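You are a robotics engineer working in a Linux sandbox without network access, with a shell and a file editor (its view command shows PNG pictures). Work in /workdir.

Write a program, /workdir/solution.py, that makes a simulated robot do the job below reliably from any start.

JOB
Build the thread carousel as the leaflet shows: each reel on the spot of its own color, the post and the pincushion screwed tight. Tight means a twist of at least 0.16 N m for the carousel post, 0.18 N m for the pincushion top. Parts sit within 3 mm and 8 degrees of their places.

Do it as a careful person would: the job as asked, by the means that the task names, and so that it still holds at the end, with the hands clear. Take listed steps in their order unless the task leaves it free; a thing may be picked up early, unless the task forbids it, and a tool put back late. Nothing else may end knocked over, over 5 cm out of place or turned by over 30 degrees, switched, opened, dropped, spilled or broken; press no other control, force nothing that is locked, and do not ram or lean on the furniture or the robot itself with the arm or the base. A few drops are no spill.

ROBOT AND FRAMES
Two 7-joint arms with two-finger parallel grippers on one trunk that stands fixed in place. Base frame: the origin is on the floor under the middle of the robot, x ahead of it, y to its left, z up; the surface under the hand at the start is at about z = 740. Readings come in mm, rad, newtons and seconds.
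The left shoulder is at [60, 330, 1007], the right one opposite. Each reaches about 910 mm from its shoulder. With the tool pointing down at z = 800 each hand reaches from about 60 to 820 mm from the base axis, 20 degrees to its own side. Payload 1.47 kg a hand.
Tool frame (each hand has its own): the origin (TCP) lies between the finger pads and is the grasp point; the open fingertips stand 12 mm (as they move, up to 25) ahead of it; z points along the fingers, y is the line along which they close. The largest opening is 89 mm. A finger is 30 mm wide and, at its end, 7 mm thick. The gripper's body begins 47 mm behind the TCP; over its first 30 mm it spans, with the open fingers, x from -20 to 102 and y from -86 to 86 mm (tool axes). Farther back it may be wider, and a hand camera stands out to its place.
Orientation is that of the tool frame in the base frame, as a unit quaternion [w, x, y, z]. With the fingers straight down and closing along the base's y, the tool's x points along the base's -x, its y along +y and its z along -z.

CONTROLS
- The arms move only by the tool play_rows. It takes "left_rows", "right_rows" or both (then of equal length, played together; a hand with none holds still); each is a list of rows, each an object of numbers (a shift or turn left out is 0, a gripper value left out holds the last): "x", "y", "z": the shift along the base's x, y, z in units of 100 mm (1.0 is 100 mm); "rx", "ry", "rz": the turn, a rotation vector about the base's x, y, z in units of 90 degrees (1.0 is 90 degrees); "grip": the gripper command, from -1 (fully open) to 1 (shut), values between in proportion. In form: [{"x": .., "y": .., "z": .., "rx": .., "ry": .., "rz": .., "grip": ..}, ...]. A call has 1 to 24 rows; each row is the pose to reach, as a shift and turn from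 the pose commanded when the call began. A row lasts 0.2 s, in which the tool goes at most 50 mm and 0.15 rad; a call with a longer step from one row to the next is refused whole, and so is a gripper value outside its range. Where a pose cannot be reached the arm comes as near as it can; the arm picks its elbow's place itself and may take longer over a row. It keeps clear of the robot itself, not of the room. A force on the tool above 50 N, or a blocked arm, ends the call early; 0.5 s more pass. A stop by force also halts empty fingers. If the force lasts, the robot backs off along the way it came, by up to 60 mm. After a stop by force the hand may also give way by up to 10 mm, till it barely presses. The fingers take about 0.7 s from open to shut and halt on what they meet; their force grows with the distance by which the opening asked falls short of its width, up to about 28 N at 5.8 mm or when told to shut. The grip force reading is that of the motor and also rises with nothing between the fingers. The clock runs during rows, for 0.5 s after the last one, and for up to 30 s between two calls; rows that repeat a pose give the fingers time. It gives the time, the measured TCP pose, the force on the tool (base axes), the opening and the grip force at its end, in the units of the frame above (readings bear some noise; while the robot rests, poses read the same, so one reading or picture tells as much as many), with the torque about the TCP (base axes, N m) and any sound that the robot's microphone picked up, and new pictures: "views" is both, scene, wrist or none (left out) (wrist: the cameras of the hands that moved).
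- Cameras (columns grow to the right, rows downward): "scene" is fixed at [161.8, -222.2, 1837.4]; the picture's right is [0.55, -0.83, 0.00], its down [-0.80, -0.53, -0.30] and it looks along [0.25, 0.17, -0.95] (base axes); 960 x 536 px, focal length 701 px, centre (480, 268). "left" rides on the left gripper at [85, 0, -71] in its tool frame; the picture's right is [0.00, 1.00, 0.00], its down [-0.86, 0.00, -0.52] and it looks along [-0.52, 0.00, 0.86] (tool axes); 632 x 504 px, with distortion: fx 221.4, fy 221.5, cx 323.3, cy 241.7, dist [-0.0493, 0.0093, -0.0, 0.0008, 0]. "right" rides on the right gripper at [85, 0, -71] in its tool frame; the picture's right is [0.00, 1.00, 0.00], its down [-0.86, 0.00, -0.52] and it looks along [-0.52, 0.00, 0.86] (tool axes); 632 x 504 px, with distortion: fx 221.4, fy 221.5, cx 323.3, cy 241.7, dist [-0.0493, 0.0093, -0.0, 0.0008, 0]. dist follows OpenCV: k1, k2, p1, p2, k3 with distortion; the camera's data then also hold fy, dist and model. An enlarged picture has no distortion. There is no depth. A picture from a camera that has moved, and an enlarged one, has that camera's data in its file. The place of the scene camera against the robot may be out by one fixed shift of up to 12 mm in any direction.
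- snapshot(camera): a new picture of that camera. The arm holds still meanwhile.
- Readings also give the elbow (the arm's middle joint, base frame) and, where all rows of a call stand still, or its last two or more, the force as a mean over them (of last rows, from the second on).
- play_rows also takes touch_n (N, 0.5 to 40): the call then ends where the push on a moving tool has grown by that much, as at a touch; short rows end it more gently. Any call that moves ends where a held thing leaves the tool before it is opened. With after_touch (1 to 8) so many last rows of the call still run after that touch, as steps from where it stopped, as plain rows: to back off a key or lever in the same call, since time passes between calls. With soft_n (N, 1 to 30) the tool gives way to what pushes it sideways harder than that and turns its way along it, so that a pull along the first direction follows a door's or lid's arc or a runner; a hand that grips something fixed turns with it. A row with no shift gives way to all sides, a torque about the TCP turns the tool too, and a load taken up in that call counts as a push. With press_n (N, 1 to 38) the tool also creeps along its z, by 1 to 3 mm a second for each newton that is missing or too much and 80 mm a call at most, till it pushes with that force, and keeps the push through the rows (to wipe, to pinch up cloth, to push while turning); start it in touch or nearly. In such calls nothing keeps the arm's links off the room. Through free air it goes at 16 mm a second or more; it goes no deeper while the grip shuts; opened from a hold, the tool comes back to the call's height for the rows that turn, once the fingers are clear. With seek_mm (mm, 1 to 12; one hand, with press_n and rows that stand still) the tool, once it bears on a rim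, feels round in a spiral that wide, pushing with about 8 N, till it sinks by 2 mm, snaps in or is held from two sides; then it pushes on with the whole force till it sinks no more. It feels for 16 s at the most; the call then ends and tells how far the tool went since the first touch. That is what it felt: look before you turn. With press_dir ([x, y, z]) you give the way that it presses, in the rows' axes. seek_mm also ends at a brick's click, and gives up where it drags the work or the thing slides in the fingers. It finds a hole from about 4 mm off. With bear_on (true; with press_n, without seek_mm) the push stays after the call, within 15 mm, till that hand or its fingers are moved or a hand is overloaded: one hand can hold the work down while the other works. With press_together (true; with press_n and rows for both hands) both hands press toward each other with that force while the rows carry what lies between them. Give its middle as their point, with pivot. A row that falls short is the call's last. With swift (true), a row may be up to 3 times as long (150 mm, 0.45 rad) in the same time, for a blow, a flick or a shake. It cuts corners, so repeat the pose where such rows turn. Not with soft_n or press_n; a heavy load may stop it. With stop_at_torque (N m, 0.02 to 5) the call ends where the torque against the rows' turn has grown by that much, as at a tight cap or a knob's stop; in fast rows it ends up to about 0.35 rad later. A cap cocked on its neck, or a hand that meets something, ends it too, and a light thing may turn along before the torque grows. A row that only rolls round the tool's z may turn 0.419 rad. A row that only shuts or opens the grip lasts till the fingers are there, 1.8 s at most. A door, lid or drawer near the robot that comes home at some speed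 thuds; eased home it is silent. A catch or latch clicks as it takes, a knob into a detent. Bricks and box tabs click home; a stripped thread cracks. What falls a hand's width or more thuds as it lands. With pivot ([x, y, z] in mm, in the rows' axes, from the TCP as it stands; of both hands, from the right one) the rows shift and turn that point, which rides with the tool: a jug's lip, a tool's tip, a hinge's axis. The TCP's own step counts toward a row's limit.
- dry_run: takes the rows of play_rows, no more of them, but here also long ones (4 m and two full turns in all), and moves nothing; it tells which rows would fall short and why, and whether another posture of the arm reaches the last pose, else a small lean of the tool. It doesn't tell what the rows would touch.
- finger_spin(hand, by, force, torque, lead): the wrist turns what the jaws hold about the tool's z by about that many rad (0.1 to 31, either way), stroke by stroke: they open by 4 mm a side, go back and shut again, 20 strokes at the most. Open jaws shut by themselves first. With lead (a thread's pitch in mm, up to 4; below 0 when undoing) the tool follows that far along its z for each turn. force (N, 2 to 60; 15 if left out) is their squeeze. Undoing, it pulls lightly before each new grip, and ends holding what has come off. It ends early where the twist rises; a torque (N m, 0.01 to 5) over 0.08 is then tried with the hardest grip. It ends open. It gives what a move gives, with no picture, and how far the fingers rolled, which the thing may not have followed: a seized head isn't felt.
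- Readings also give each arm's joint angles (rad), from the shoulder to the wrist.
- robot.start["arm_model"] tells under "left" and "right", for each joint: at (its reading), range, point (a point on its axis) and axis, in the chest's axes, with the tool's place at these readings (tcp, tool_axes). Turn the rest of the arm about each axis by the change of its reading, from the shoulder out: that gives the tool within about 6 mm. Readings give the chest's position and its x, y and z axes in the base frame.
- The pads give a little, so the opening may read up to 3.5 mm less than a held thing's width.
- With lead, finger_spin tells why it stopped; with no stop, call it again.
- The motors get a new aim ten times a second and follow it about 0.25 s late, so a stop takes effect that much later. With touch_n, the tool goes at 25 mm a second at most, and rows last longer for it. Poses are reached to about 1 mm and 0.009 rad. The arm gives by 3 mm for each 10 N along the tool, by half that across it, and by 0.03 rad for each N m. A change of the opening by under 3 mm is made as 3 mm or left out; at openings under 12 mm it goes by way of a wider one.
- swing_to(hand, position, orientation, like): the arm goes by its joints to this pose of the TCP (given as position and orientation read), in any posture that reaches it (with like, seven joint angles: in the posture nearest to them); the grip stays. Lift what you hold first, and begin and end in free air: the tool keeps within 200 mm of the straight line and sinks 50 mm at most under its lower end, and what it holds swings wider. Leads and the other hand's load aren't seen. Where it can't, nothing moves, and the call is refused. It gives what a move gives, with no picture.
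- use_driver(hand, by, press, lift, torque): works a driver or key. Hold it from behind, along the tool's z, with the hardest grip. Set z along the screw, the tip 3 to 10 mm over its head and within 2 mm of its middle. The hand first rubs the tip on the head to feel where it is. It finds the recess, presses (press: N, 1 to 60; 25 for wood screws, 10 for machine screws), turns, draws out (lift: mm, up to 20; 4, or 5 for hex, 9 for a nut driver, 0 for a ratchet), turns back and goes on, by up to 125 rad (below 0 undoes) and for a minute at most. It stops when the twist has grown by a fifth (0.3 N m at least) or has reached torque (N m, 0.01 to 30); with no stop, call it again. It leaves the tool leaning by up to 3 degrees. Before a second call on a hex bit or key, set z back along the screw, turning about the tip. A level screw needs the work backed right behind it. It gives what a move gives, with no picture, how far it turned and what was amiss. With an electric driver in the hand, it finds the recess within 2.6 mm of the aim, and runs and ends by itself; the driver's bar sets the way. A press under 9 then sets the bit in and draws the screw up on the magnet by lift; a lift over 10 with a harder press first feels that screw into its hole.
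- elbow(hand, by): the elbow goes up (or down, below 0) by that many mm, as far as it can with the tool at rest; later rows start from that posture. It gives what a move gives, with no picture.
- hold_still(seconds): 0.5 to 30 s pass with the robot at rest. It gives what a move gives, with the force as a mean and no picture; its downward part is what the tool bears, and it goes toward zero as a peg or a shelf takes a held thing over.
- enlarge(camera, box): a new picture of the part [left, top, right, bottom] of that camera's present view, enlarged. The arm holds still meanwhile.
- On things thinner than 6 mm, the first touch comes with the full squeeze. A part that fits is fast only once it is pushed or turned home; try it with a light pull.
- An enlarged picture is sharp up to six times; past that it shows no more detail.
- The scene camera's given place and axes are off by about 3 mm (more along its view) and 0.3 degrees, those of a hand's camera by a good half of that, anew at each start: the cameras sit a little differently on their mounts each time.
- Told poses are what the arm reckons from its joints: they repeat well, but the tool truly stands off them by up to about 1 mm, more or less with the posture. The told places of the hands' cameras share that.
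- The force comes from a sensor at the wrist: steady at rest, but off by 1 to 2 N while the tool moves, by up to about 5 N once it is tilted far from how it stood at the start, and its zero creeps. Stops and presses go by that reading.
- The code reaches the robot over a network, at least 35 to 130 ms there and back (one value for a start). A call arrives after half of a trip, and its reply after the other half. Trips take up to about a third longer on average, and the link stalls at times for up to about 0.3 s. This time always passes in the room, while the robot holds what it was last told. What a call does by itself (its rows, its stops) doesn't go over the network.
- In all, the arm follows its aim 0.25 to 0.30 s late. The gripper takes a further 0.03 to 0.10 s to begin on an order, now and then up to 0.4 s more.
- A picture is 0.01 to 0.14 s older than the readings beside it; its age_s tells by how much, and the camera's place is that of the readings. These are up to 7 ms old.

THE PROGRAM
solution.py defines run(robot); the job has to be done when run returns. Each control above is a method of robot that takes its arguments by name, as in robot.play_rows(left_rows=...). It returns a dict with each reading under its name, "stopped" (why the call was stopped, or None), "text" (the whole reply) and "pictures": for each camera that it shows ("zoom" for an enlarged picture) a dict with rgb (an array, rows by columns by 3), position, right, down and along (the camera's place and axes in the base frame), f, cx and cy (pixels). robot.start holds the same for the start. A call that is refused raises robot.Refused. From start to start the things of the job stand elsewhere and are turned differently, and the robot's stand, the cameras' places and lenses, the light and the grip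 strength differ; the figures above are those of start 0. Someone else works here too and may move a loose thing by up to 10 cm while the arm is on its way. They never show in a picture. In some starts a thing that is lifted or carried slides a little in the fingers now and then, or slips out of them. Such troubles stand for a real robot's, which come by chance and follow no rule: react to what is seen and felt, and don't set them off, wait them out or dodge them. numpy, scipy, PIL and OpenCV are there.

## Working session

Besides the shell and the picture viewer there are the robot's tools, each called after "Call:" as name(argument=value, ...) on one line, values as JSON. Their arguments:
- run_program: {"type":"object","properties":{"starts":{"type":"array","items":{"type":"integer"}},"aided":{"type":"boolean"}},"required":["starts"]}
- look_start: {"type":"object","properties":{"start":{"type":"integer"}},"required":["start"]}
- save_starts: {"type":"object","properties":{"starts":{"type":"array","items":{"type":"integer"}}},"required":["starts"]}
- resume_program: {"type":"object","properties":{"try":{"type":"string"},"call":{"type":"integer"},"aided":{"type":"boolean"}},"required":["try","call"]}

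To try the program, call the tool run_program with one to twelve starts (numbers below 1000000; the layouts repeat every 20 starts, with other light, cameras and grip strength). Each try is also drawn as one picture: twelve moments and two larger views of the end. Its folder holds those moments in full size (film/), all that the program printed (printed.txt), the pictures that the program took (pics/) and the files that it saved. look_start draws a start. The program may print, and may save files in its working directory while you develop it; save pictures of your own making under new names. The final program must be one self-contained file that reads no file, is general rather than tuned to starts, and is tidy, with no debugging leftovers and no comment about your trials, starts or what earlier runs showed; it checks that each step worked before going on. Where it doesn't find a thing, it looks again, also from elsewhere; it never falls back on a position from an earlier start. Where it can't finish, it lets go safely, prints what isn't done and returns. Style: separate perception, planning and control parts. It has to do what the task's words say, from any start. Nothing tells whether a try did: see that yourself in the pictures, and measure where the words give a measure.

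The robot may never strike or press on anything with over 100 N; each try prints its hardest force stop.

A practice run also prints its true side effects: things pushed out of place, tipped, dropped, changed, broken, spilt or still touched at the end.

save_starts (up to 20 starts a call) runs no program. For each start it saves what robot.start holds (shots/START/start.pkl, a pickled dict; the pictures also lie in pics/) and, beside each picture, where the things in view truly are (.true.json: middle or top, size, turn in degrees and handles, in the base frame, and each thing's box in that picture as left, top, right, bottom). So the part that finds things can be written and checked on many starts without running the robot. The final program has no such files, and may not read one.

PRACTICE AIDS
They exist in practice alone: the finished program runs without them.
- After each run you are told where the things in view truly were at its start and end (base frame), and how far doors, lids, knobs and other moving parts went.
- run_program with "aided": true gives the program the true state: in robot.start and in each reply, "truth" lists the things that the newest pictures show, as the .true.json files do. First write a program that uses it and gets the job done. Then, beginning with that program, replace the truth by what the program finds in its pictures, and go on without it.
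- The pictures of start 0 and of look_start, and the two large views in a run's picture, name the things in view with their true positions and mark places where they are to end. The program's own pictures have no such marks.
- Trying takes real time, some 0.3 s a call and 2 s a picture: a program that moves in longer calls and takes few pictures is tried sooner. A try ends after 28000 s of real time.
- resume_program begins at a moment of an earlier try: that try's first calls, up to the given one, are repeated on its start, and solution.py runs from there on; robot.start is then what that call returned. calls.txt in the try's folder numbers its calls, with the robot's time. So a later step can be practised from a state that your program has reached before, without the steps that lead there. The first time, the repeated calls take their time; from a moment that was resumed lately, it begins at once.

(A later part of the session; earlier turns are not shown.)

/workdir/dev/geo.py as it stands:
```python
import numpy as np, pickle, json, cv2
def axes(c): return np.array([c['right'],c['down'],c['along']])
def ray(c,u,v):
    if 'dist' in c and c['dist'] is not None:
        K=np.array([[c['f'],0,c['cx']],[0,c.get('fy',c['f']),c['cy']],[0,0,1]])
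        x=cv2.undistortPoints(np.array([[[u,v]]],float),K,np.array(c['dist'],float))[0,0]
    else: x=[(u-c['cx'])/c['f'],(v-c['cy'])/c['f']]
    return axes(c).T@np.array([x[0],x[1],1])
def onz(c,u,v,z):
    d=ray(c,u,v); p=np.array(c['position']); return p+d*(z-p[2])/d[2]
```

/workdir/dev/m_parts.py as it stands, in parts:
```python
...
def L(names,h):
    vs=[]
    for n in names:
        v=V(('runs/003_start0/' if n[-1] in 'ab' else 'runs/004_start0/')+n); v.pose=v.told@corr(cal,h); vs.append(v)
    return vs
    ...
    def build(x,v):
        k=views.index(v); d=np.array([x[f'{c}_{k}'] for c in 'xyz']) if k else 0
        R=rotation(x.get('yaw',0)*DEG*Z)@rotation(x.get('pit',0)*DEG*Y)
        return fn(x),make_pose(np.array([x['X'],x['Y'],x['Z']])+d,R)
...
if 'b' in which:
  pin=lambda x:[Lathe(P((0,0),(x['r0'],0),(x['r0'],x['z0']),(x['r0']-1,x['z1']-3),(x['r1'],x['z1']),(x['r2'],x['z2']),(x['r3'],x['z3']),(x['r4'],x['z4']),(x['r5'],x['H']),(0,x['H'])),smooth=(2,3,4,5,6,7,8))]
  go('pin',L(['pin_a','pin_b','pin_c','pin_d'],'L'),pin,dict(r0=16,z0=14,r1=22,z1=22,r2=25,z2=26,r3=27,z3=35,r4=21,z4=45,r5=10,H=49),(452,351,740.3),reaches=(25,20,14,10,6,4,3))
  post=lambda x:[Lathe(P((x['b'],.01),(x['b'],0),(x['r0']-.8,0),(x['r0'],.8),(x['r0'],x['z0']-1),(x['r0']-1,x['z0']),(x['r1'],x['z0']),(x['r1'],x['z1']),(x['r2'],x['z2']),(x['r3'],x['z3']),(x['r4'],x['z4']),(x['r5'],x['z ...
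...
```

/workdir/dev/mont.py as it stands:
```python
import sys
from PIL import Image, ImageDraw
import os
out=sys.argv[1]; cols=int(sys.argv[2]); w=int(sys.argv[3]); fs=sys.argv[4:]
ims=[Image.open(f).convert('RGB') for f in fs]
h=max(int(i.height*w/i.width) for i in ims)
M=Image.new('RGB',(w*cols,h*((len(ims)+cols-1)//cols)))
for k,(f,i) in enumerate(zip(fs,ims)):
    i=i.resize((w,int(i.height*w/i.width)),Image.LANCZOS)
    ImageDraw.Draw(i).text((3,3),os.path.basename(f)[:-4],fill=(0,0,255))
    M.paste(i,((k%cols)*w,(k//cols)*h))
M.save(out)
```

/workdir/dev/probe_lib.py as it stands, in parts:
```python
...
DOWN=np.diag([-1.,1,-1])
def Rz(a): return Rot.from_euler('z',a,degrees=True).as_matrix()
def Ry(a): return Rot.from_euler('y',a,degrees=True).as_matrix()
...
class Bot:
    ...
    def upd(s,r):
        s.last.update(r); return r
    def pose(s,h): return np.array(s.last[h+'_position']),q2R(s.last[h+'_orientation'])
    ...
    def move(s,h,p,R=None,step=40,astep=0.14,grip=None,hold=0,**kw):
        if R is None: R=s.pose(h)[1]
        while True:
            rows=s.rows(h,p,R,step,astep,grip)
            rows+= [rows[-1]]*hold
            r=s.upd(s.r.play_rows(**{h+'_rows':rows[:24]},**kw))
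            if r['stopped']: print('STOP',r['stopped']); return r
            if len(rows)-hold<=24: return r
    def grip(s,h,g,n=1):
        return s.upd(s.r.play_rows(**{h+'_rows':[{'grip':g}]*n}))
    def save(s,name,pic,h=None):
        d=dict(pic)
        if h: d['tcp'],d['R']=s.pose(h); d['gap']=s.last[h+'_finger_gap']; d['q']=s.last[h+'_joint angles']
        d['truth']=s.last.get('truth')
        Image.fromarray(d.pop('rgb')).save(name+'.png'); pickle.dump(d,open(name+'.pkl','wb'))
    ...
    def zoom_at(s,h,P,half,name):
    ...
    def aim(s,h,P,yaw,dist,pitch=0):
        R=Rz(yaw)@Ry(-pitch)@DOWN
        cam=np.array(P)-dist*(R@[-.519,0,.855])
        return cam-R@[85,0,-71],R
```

View /workdir/tmp/m.png

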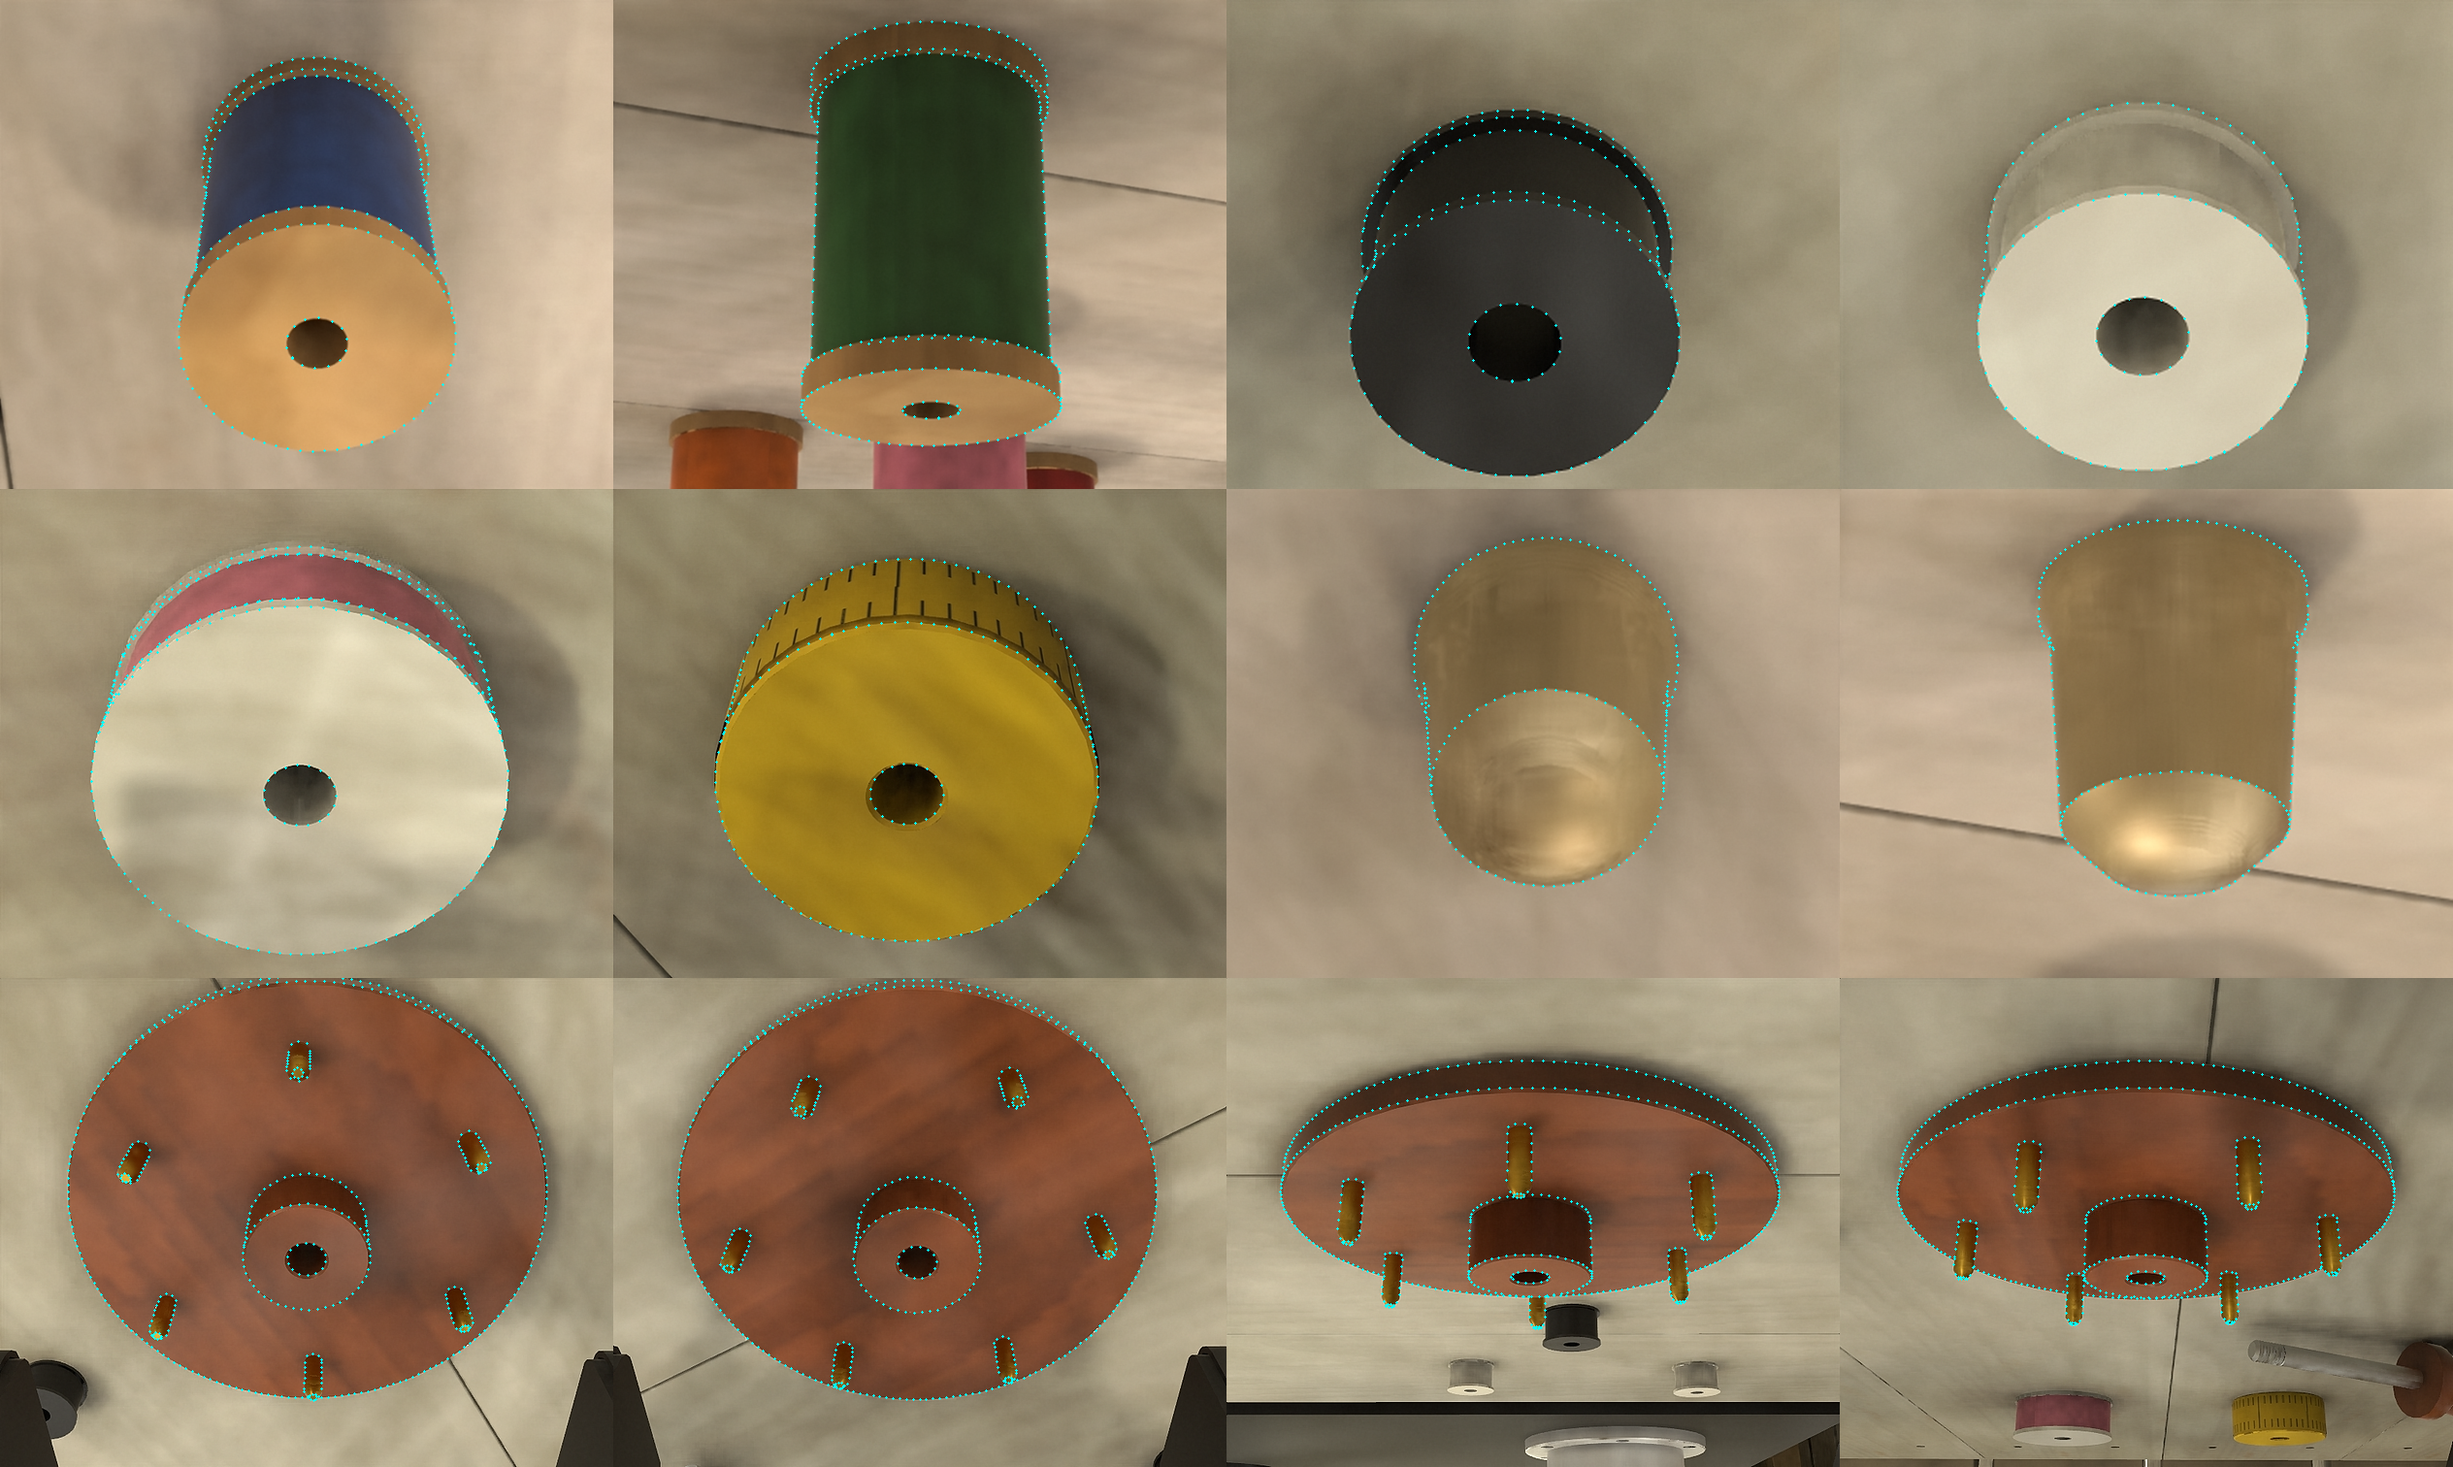

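View /workdir/tmp/m2.png

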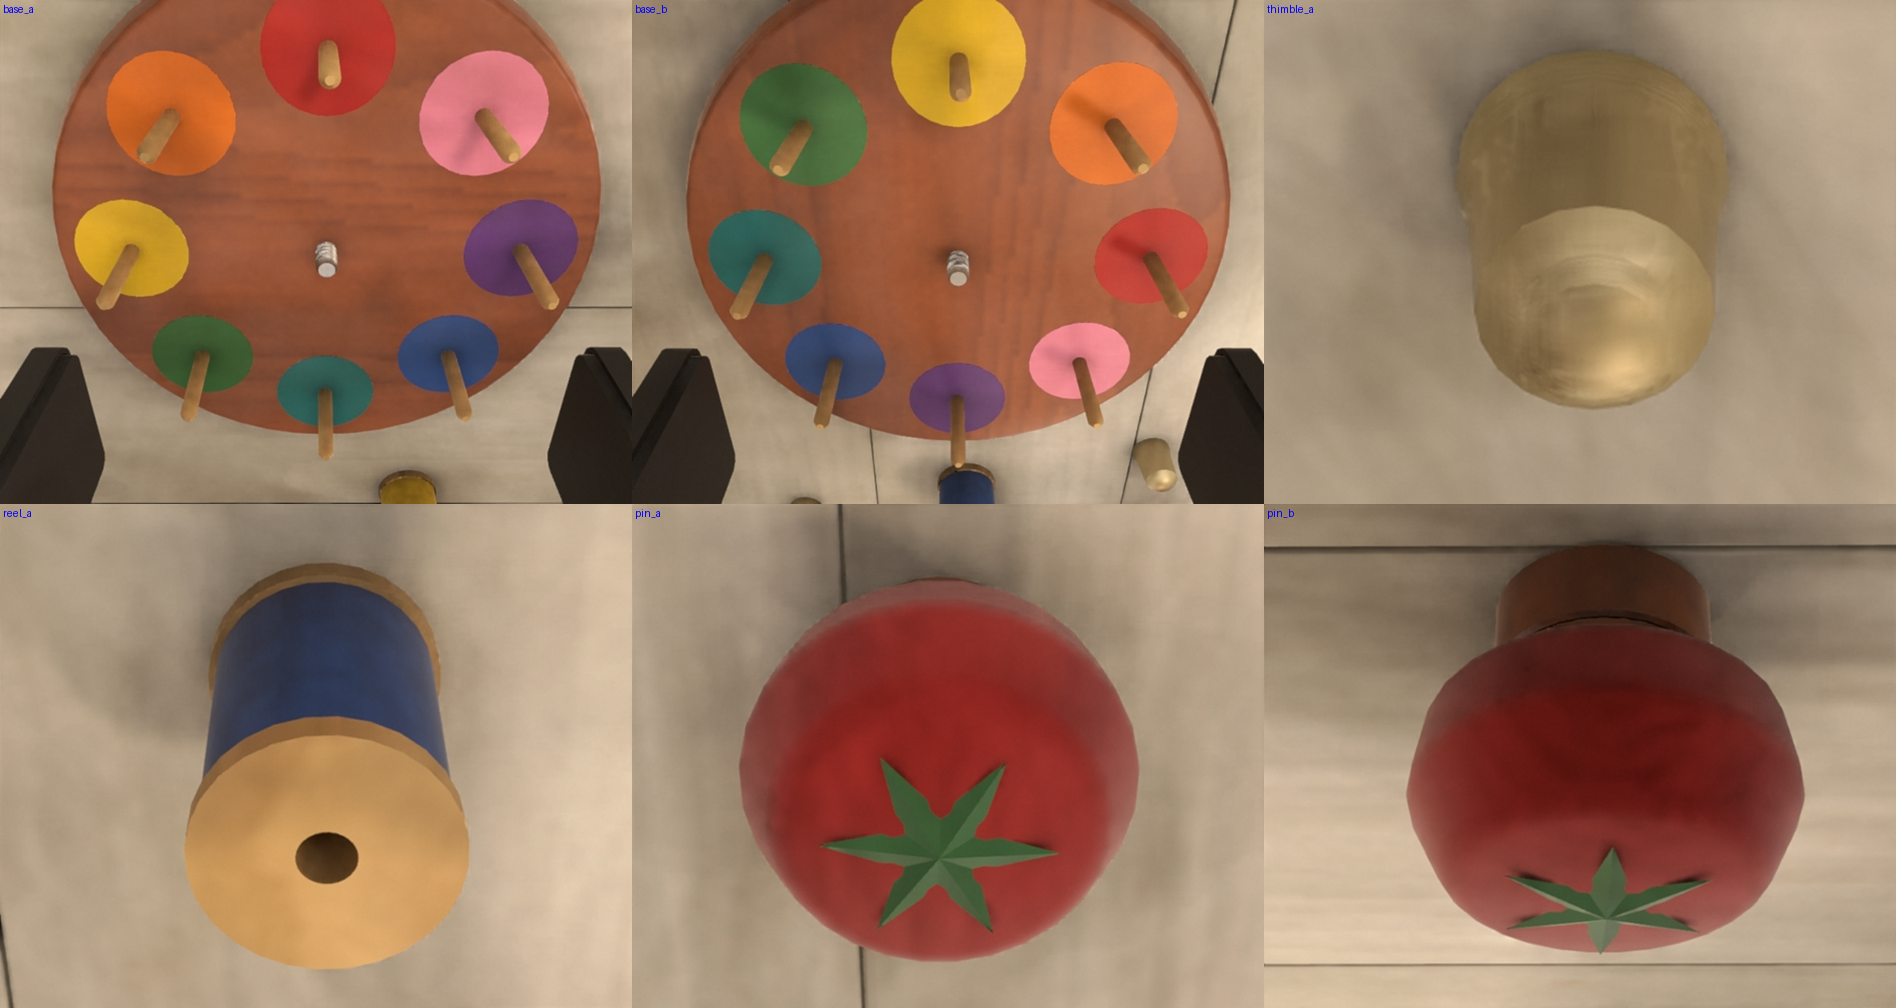

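```bash
cd /workdir; sed -i "s/if n\[-1\] in 'ab' else/if n[-1] in 'ab' or n=='post_c' else/" dev/m_parts.py; sed -i "s/(452,351,740.3)/(455.5,348,740.3)/; s/r0=16,z0=14,r1=22,z1=22,r2=25,z2=26,r3=27,z3=35,r4=21,z4=45,r5=10,H=49/r0=16,z0=14,r1=17,z1=18,r2=25,z2=24,r3=27,z3=34,r4=21,z4=45,r5=10,H=49/; s/(x\['r0'\]-1,x\['z1'\]-3)/(x['r0']-.5,x['z1']-1)/" dev/m_parts.py; python3 dev/m_parts.py b; python3 -c "
from PIL import Image; i=Image.open('tmp/m2.png'); i.resize((1900,int(1900*i.height/i.width)),Image.LANCZOS).save('tmp/m2.png')"
```

```text
pin
{'r0': 15.63, 'z0': 14.0, 'r1': 17.67, 'z1': 15.66, 'r2': 25.15, 'z2': 23.13, 'r3': 26.83, 'z3': 33.89, 'r4': 21.07, 'z4': 45.28, 'r5': 10.27, 'H': 48.99, 'X': 455.52, 'Y': 348.01, 'Z': 740.41}
[ 645.83 -438.53  759.  ] [ 496.14 -378.81  750.  ] 161.41501336895587 158.2495669275707
post
{'b': 4.57, 'r0': 19.02, 'z0': 16.54, 'r1': 14.98, 'z1': 22.32, 'r2': 11.18, 'z2': 28.96, 'r3': 13.51, 'z3': 51.99, 'r4': 11.09, 'z4': 73.36, 'r5': 14.94, 'z5': 79.74, 'z6': 85.46, 'rr': 4.0, 'H': 159.79, 'yaw': 158.11, 'pit': 93.37, 'X': 644.89, 'Y': -438.67, 'Z': 759.37}
base
{'R': 102.66, 'c': 2.09, 'd': 1.78, 's': 3.74, 'sH': 37.73, 'st': 2.97, 'p': 3.01, 'pz': 54.01, 'pt': 3.07, 'pH': 57.32, 'yaw': 0.04, 'X': 425.4, 'Y': -49.85, 'Z': 739.9}
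```

View /workdir/tmp/m2.png

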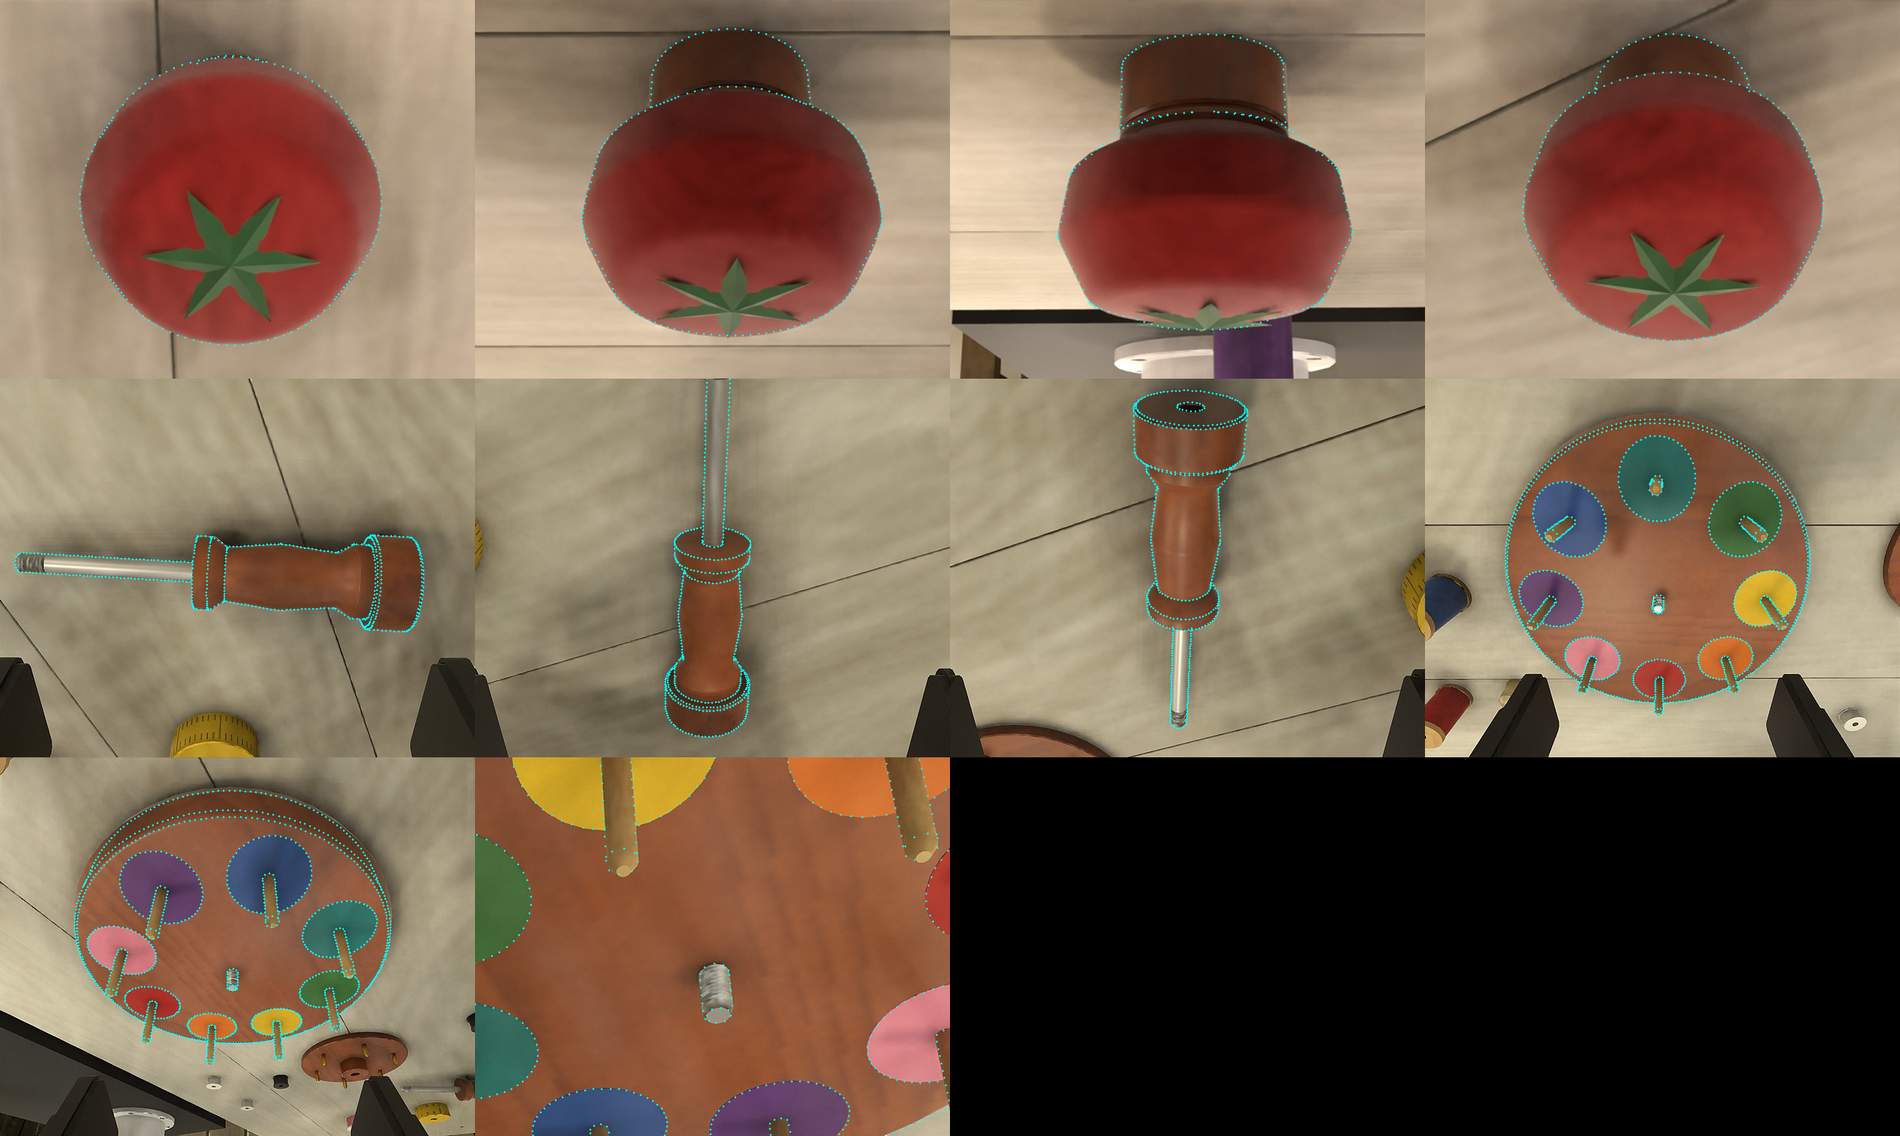

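```bash
cd /workdir
cat > dev/p3.py <<'EOF'
def run(robot):
    b=Bot(robot)
    np.set_printoptions(precision=2,suppress=True)
    print(robot.dry_run(right_rows=[{'x':1.0},{'x':5.0},{'rz':1.0}]))
    print(robot.dry_run(right_rows=[{'x':1.0}]))
    b.move('right',[420,-330,1000],Rz(-135)@DOWN); b.move('right',[420,-330,1000],Rz(-270)@DOWN)
    b.move('left',[420,100,930],Rz(90)@DOWN)
    p,R=b.aim('right',[420,100,990],-270,350,pitch=0)
    R=Rz(-90)@Ry(-55)@DOWN; p=np.array([420,100,990])-330*(R@[-.519,0,.855])-R@[85,0,-71]
    b.move('right',[420,-330,1000],Rz(-180)@DOWN);b.move('right',[420,-330,1000],Rz(-90)@DOWN)
    R=Rz(-270)@Ry(-55)@DOWN; p=np.array([420,100,990])-330*(R@[-.519,0,.855])-R@[85,0,-71]
    b.move('right',[420,-330,1000],Rz(-180)@DOWN);b.move('right',[420,-330,1000],Rz(-270)@DOWN)
    r=b.move('right',p,R,hold=1); print(p,r['right_position'],r['right_joint angles'])
    b.move('left',[420,100,930],Rz(180)@DOWN);b.move('left',[420,100,930],Rz(270)@DOWN)
    for g in (-1,0,0.35):
        r=b.grip('left',g); print(g,r['left_finger_gap'],r['left_position'],r['time_s'])
        b.zoom_at('right',[420,100,990],130,f'grip{g}')
    pickle.dump(b.pose('left'),open('lpose0.pkl','wb'))
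    b.move('left',[420,100,930],Rz(180)@DOWN)
    b.zoom_at('right',[440,100,1020],190,f'gripside')
    pickle.dump(b.pose('left'),open('lpose1.pkl','wb'))
    for g in (0.6,1,-0.5,0.1,0.2,0.5):
        r=b.grip('left',g); print(g,r['left_finger_gap'],r['left_grasp_force'],r['time_s'])
    for ax in 'xyz':
        out=[]
        for d in (.3,.3,.3,.3,-.3,-.3,-.3,-.3,1,-1,0):
            p0=b.pose('left')[0]; r=b.upd(robot.play_rows(left_rows=[{ax:d/100}])); out.append(b.pose('left')[0]-p0)
        print(ax); print(np.array(out).T)
    out=[]
    for d in (-10,-10,-10,-10,10,10,-10,-10):
        p0=b.pose('left')[0]; r=b.upd(robot.play_rows(left_rows=[{'z':d/100}])); out.append(b.pose('left')[0]-p0)
    print(np.array(out).T); print(list(r.keys()))
EOF
cat dev/probe_lib.py dev/p3.py > solution.py
```

```text
(no output)
```

Call:
run_program(starts=[0], aided=true)

```text
start 0: the program ran to its end; ended at 77 s after 67 calls; force stops 0; side effects: none; picture: runs/005_start0/film.png
truly, at the start (base frame, mm): quilting thread reel middle [309.0, 149.0, 763.0], turned 75.0 degrees; quilting thread reel middle [318.0, 232.0, 763.0], turned -160.0 degrees; quilting thread reel middle [597.0, -3.0, 763.0], turned -96.0 degrees; quilting thread reel middle [490.0, 245.0, 763.0], turned -105.0 degrees; quilting thread reel middle [595.0, 115.0, 763.0], turned 108.0 degrees; quilting thread reel middle [419.0, 112.0, 763.0], turned 150.0 degrees; quilting thread reel middle [255.0, 326.0, 763.0], turned 91.0 degrees; quilting thread reel middle [392.0, 205.0, 763.0], turned -23.0 degrees; upper tier middle [458.0, -273.0, 751.0], turned -88.0 degrees; brass thimble middle [321.0, 86.0, 751.0], turned -130.0 degrees; wound bobbin middle [275.0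, -348.0, 746.0], turned 22.0 degrees; wound bobbin middle [360.0, -287.0, 746.0], turned -101.0 degrees; brass thimble middle [511.0, 134.0, 751.0], turned 144.0 degrees; wound bobbin middle [279.0, -245.0, 746.0], turned 97.0 degrees; wound bobbin middle [586.0, -244.0, 746.0], turned -73.0 degrees; ribbon roll middle [414.0, -524.0, 750.0], turned 158.0 degrees
truly, at the end (base frame, mm): quilting thread reel middle [309.0, 149.0, 763.0], turned 75.0 degrees; quilting thread reel middle [318.0, 232.0, 763.0], turned -160.0 degrees; quilting thread reel middle [597.0, -3.0, 763.0], turned -96.0 degrees; quilting thread reel middle [490.0, 245.0, 763.0], turned -105.0 degrees; quilting thread reel middle [595.0, 115.0, 763.0], turned 108.0 degrees; quilting thread reel middle [419.0, 112.0, 763.0], turned 150.0 degrees; quilting thread reel middle [255.0, 326.0, 763.0], turned 91.0 degrees; quilting thread reel middle [392.0, 205.0, 763.0], turned -23.0 degrees; upper tier middle [458.0, -273.0, 751.0], turned -88.0 degrees; brass thimble middle [321.0, 86.0, 751.0], turned -130.0 degrees; wound bobbin middle [275.0, -348.0, 746.0], turned 22.0 degrees; wound bobbin middle [360.0, -287.0, 746.0], turned -101.0 degrees; brass thimble middle [511.0, 134.0, 751.0], turned 144.0 degrees; wound bobbin middle [279.0, -245.0, 746.0], turned 97.0 degrees; wound bobbin middle [586.0, -244.0, 746.0], turned -73.0 degrees; ribbon roll middle [414.0, -524.0, 750.0], turned 158.0 degrees
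.0], 'yaw': -88.0, 'tilt': 0, 'foot_top_z': [740.0, 762.0]}, {'name': 'brass thimble', 'centre': [321.0, 86.0, 751.0], 'size': [19.0, 18.0, 22.0], 'yaw': -130.0, 'tilt': 0, 'foot_top_z': [740.0, 762.0]}, {'name': 'wound bobbin', 'centre': [275.0, -348.0, 746.0], 'size': [21.0, 20.0, 12.0], 'yaw': 22.0, 'tilt': 0, 'foot_top_z': [740.0, 752.0]}, {'name': 'wound bobbin', 'centre': [360.0, -287.0, 746.0], 'size': [21.0, 20.0, 12.0], 'yaw': -101.0, 'tilt': 0, 'foot_top_z': [740.0, 752.0]}, {'name': 'brass thimble', 'centre': [511.0, 134.0, 751.0], 'size': [19.0, 18.0, 22.0], 'yaw': 144.0, 'tilt': 0, 'foot_top_z': [740.0, 762.0]}, {'name': 'wound bobbin', 'centre': [279.0, -245.0, 746.0], 'size': [21.0, 20.0, 12.0], 'yaw': 97.0, 'tilt': 0, 'foot_top_z': [740.0, 752.0]}, {'name': 'wound bobbin', 'centre': [586.0, -244.0, 746.0], 'size': [21.0, 20.0, 12.0], 'yaw': -73.0, 'tilt': 0, 'foot_top_z': [740.0, 752.0]}, {'name': 'ribbon roll', 'centre': [414.0, -524.0, 750.0], 'size': [52.0, 49.0, 20.0], 'yaw': 158.0, 'tilt': 0, 'foot_top_z': [740.0, 760.0]}], 'pictures': {}}
[ 420.   -122.45 1040.44] [419.8, -123.3, 1040.2] [0.471, -0.367, -0.346, 2.423, 0.951, 1.129, 1.25]
-1 88.8 [420.1, 99.8, 929.7] 32.2
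0 44.4 [420.2, 99.8, 929.8] 33.8
0.35 29.1 [420.2, 99.8, 929.8] 35.1
0.6 17.2 0.0 39.5
1 0.0 21.8 40.5
-0.5 67.2 0.0 41.9
0.1 40.0 0.1 43.1
0.2 35.2 0.2 44.1
0.5 22.0 0.1 45.1
x
[[ 0.   0.5  1.1 -0.1  0.   0.  -1.   0.1  0.8 -0.7  0.1]
 [ 0.  -1.1  0.5 -0.1  0.   0.  -0.2  0.1  0.5 -0.6  0.2]
 [ 0.  -0.2  0.1  0.   0.   0.   1.1 -0.1 -0.3  0.2  0. ]]
y
[[-0.8  0.   0.   0.   0.   0.   0.   0.   0.   0.   0. ]
 [ 0.7  0.   0.   0.   0.   0.   0.   0.   0.   0.   0. ]
 [ 0.2 -0.1  0.   0.   0.   0.   0.   0.   0.   0.   0. ]]
z
[[ 0.   0.   0.   0.1  0.1 -0.2  0.   0.   0.   0.   0. ]
 [ 0.   0.   0.   0.   0.  -0.1  0.   0.   0.   0.   0. ]
 [ 0.   0.   0.   1.1 -0.1 -1.1  0.1  0.   0.   0.   0. ]]
[[  0.8  -0.2  -0.1  -0.9   0.9  -0.4   0.    0. ]
 [ -0.3   0.1   0.   -0.6   1.1  -0.7   0.3  -0.1]
 [ -9.8 -10.6 -10.  -10.4  10.6   9.5 -10.2  -9.2]]
['stopped', 'text', 'time_s', 'left_position', 'left_orientation', 'left_ft_force', 'left_torque', 'left_finger_gap', 'left_grasp_force', 'left_joint angles', 'left_elbow', 'right_position', 'right_orientation', 'right_ft_force', 'right_torque', 'right_finger_gap', 'right_grasp_force', 'right_joint angles', 'right_elbow', "left joints allow a turn about the tool's z of", 'chest position', 'chest axes', 'truth', 'pictures']
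```

```bash
cd /workdir/runs/005_start0; head -2 printed.txt | cut -c1-700; python3 ../../dev/mont.py ../../tmp/m.png 2 800 grip-1.png grip0.png grip0.35.png gripside.png; python3 - <<'EOF'
import pickle,numpy as np,sys
sys.path.insert(0,'/workdir/dev')
from geo import *
np.set_printoptions(precision=1,suppress=True)
for n in('grip0','gripside'):
    d=pickle.load(open(n+'.pkl','rb')); print(d['position'],d['along'],d['f'])
EOF
```

```text
{'stopped': None, 'text': 'right hand would fall short: row 2, 3 (row 2: joint 1 at its end (1 is at the shoulder); short by 221.0 mm and 0.0 rad; another posture of the arm reaches the last pose)', 'right hand would fall short': 'row 2, 3 (row 2: joint 1 at its end (1 is at the shoulder); short by 221.0 mm and 0.0 rad; another posture of the arm reaches the last pose)', 'truth': [{'name': 'quilting thread reel', 'centre': [309.0, 149.0, 763.0], 'size': [32.0, 30.0, 46.0], 'yaw': 75.0, 'tilt': 0, 'foot_top_z': [740.0, 786.0]}, {'name': 'quilting thread reel', 'centre': [318.0, 232.0, 763.0], 'size': [32.0, 30.0, 46.0], 'yaw': -160.0, 'tilt': 0, 'foot_top_z': [740.0, 786.0]}, {'name': 'quilti
{'stopped': None, 'text': 'every row is in reach', 'every row is in reach': '', 'truth': [{'name': 'quilting thread reel', 'centre': [309.0, 149.0, 763.0], 'size': [32.0, 30.0, 46.0], 'yaw': 75.0, 'tilt': 0, 'foot_top_z': [740.0, 786.0]}, {'name': 'quilting thread reel', 'centre': [318.0, 232.0, 763.0], 'size': [32.0, 30.0, 46.0], 'yaw': -160.0, 'tilt': 0, 'foot_top_z': [740.0, 786.0]}, {'name': 'quilting thread reel', 'centre': [597.0, -3.0, 763.0], 'size': [32.0, 30.0, 46.0], 'yaw': -96.0, 'tilt': 0, 'foot_top_z': [740.0, 786.0]}, {'name': 'quilting thread reel', 'centre': [490.0, 245.0, 763.0], 'size': [32.0, 30.0, 46.0], 'yaw': -105.0, 'tilt':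 0, 'foot_top_z': [740.0, 786.0]}, {'name': '
[ 419.2 -230.1 1010.6] [ 0.   1.  -0.1] 795.0
[ 419.2 -230.  1010.6] [ 0.   1.  -0.1] 531.0
```

View /workdir/tmp/m.png

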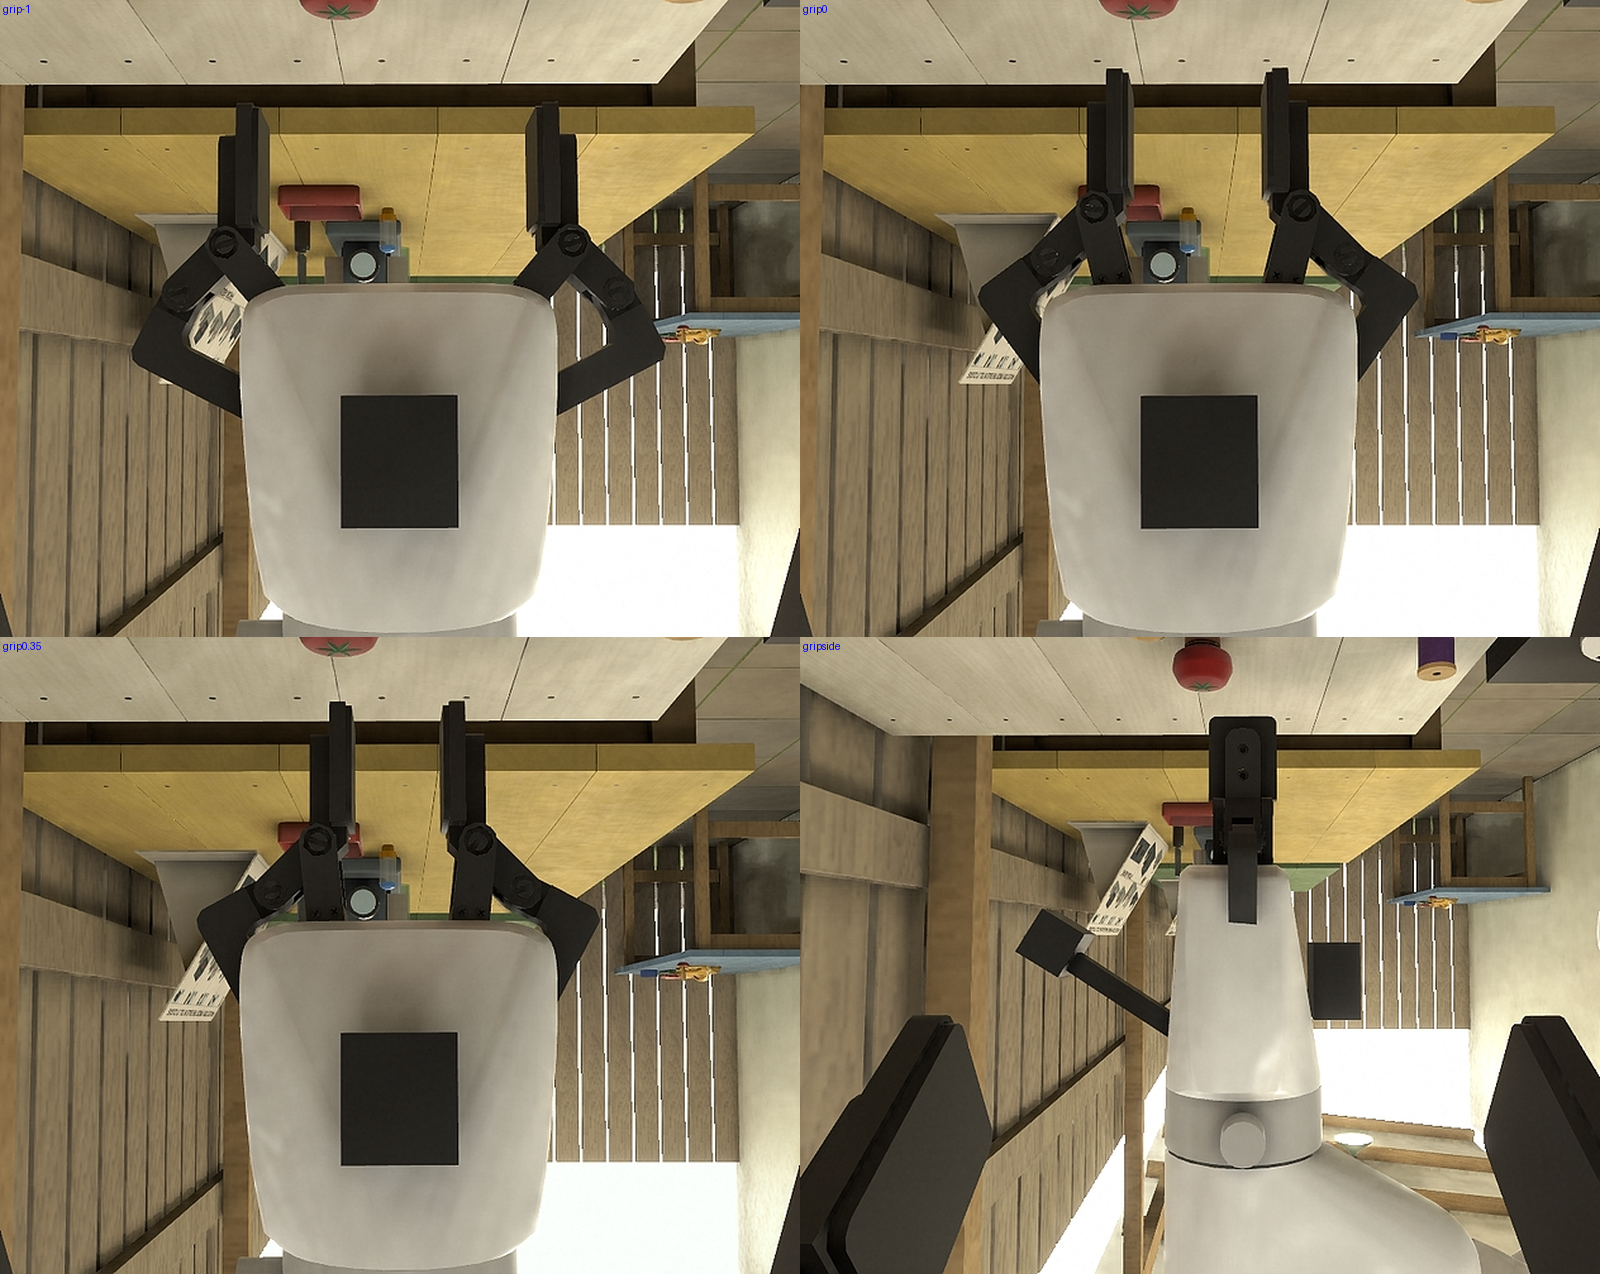

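```bash
cd /workdir
cat > dev/p4.py <<'EOF'
def run(robot):
    b=Bot(robot)
    np.set_printoptions(precision=1,suppress=True,linewidth=200)
    b.move('left',[430,150,900],Rz(90)@DOWN); b.move('right',[430,-200,900],Rz(-90)@DOWN)
    def play(rows,**kw):
        rr=[dict(x=r[0]/100,y=r[1]/100,z=r[2]/100) for r in rows]
        b.upd(robot.play_rows(left_rows=rr,right_rows=rr,**kw))
        return np.r_[b.pose('left')[0]-[430,150,900],b.pose('right')[0]-[430,-200,900]]
    def test(name,rows,n=6,**kw):
        print(name); print(np.array([play(rows,**kw) for _ in range(n)]).T)
    test('z10',[(0,0,10),(0,0,10),(0,0,10),(0,0,0)])
    test('diag',[(4,4,4)]*3+[(0,0,0)])
    test('-diag',[(-4,-4,4)]*3+[(0,0,0)])
    test('diag hold',[(4,4,4)]*3+[(0,0,0)]*10,4)
    test('z slow',[(0,0,10)]*3+[(0,0,10-k) for k in range(1,11)],4)
    test('decay',[(4,4,4)]*2+[(-3,-3,-3)]*2+[(2,2,2)]*2+[(-1.3,-1.3,-1.3)]*2+[(.7,.7,.7)]*2+[(0,0,0)],4)
    for ax in range(3):
        out=[]
        for k in range(10):
            d=np.zeros(3); d[ax]=.25
            out.append(play([(4,4,4)]*3+[tuple(d)]))
        print('ramp',ax); print(np.array(out).T)
    out=[play([(0,0,-2)]) for k in range(15)]
    print('down'); print(np.array(out).T)
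    out=[play([(0,0,-3)],touch_n=5) for k in range(10)]
    print('down touch'); print(np.array(out).T)
    print(' '*3000)
EOF
cat dev/probe_lib.py dev/p4.py > solution.py
```

```text
(no output)
```

Call:
run_program(starts=[0], aided=true)

```text
start 0: the program ran to its end; ended at 129 s after 87 calls; force stops 0; side effects: none; picture: runs/006_start0/film.png
truly, at the start (base frame, mm): quilting thread reel middle [309.0, 149.0, 763.0], turned 75.0 degrees; quilting thread reel middle [318.0, 232.0, 763.0], turned -160.0 degrees; quilting thread reel middle [597.0, -3.0, 763.0], turned -96.0 degrees; quilting thread reel middle [490.0, 245.0, 763.0], turned -105.0 degrees; quilting thread reel middle [595.0, 115.0, 763.0], turned 108.0 degrees; quilting thread reel middle [419.0, 112.0, 763.0], turned 150.0 degrees; quilting thread reel middle [255.0, 326.0, 763.0], turned 91.0 degrees; quilting thread reel middle [392.0, 205.0, 763.0], turned -23.0 degrees; upper tier middle [458.0, -273.0, 751.0], turned -88.0 degrees; brass thimble middle [321.0, 86.0, 751.0], turned -130.0 degrees; wound bobbin middle [275.0, -348.0, 746.0], turned 22.0 degrees; wound bobbin middle [360.0, -287.0, 746.0], turned -101.0 degrees; brass thimble middle [511.0, 134.0, 751.0], turned 144.0 degrees; wound bobbin middle [279.0, -245.0, 746.0], turned 97.0 degrees; wound bobbin middle [586.0, -244.0, 746.0], turned -73.0 degrees; ribbon roll middle [414.0, -524.0, 750.0], turned 158.0 degrees
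truly, at the end (base frame, mm): quilting thread reel middle [309.0, 149.0, 763.0], turned 75.0 degrees; quilting thread reel middle [318.0, 232.0, 763.0], turned -160.0 degrees; quilting thread reel middle [597.0, -3.0, 763.0], turned -96.0 degrees; quilting thread reel middle [490.0, 245.0, 763.0], turned -105.0 degrees; quilting thread reel middle [595.0, 115.0, 763.0], turned 108.0 degrees; quilting thread reel middle [419.0, 112.0, 763.0], turned 150.0 degrees; quilting thread reel middle [255.0, 326.0, 763.0], turned 91.0 degrees; quilting thread reel middle [392.0, 205.0, 763.0], turned -23.0 degrees; upper tier middle [458.0, -273.0, 751.0], turned -88.0 degrees; brass thimble middle [321.0, 86.0, 751.0], turned -130.0 degrees; wound bobbin middle [275.0, -348.0, 746.0], turned 22.0 degrees; wound bobbin middle [360.0, -287.0, 746.0], turned -101.0 degrees; brass thimble middle [511.0, 134.0, 751.0], turned 144.0 degrees; wound bobbin middle [279.0, -245.0, 746.0], turned 97.0 degrees; wound bobbin middle [586.0, -244.0, 746.0], turned -73.0 degrees; ribbon roll middle [414.0, -524.0, 750.0], turned 158.0 degrees
```

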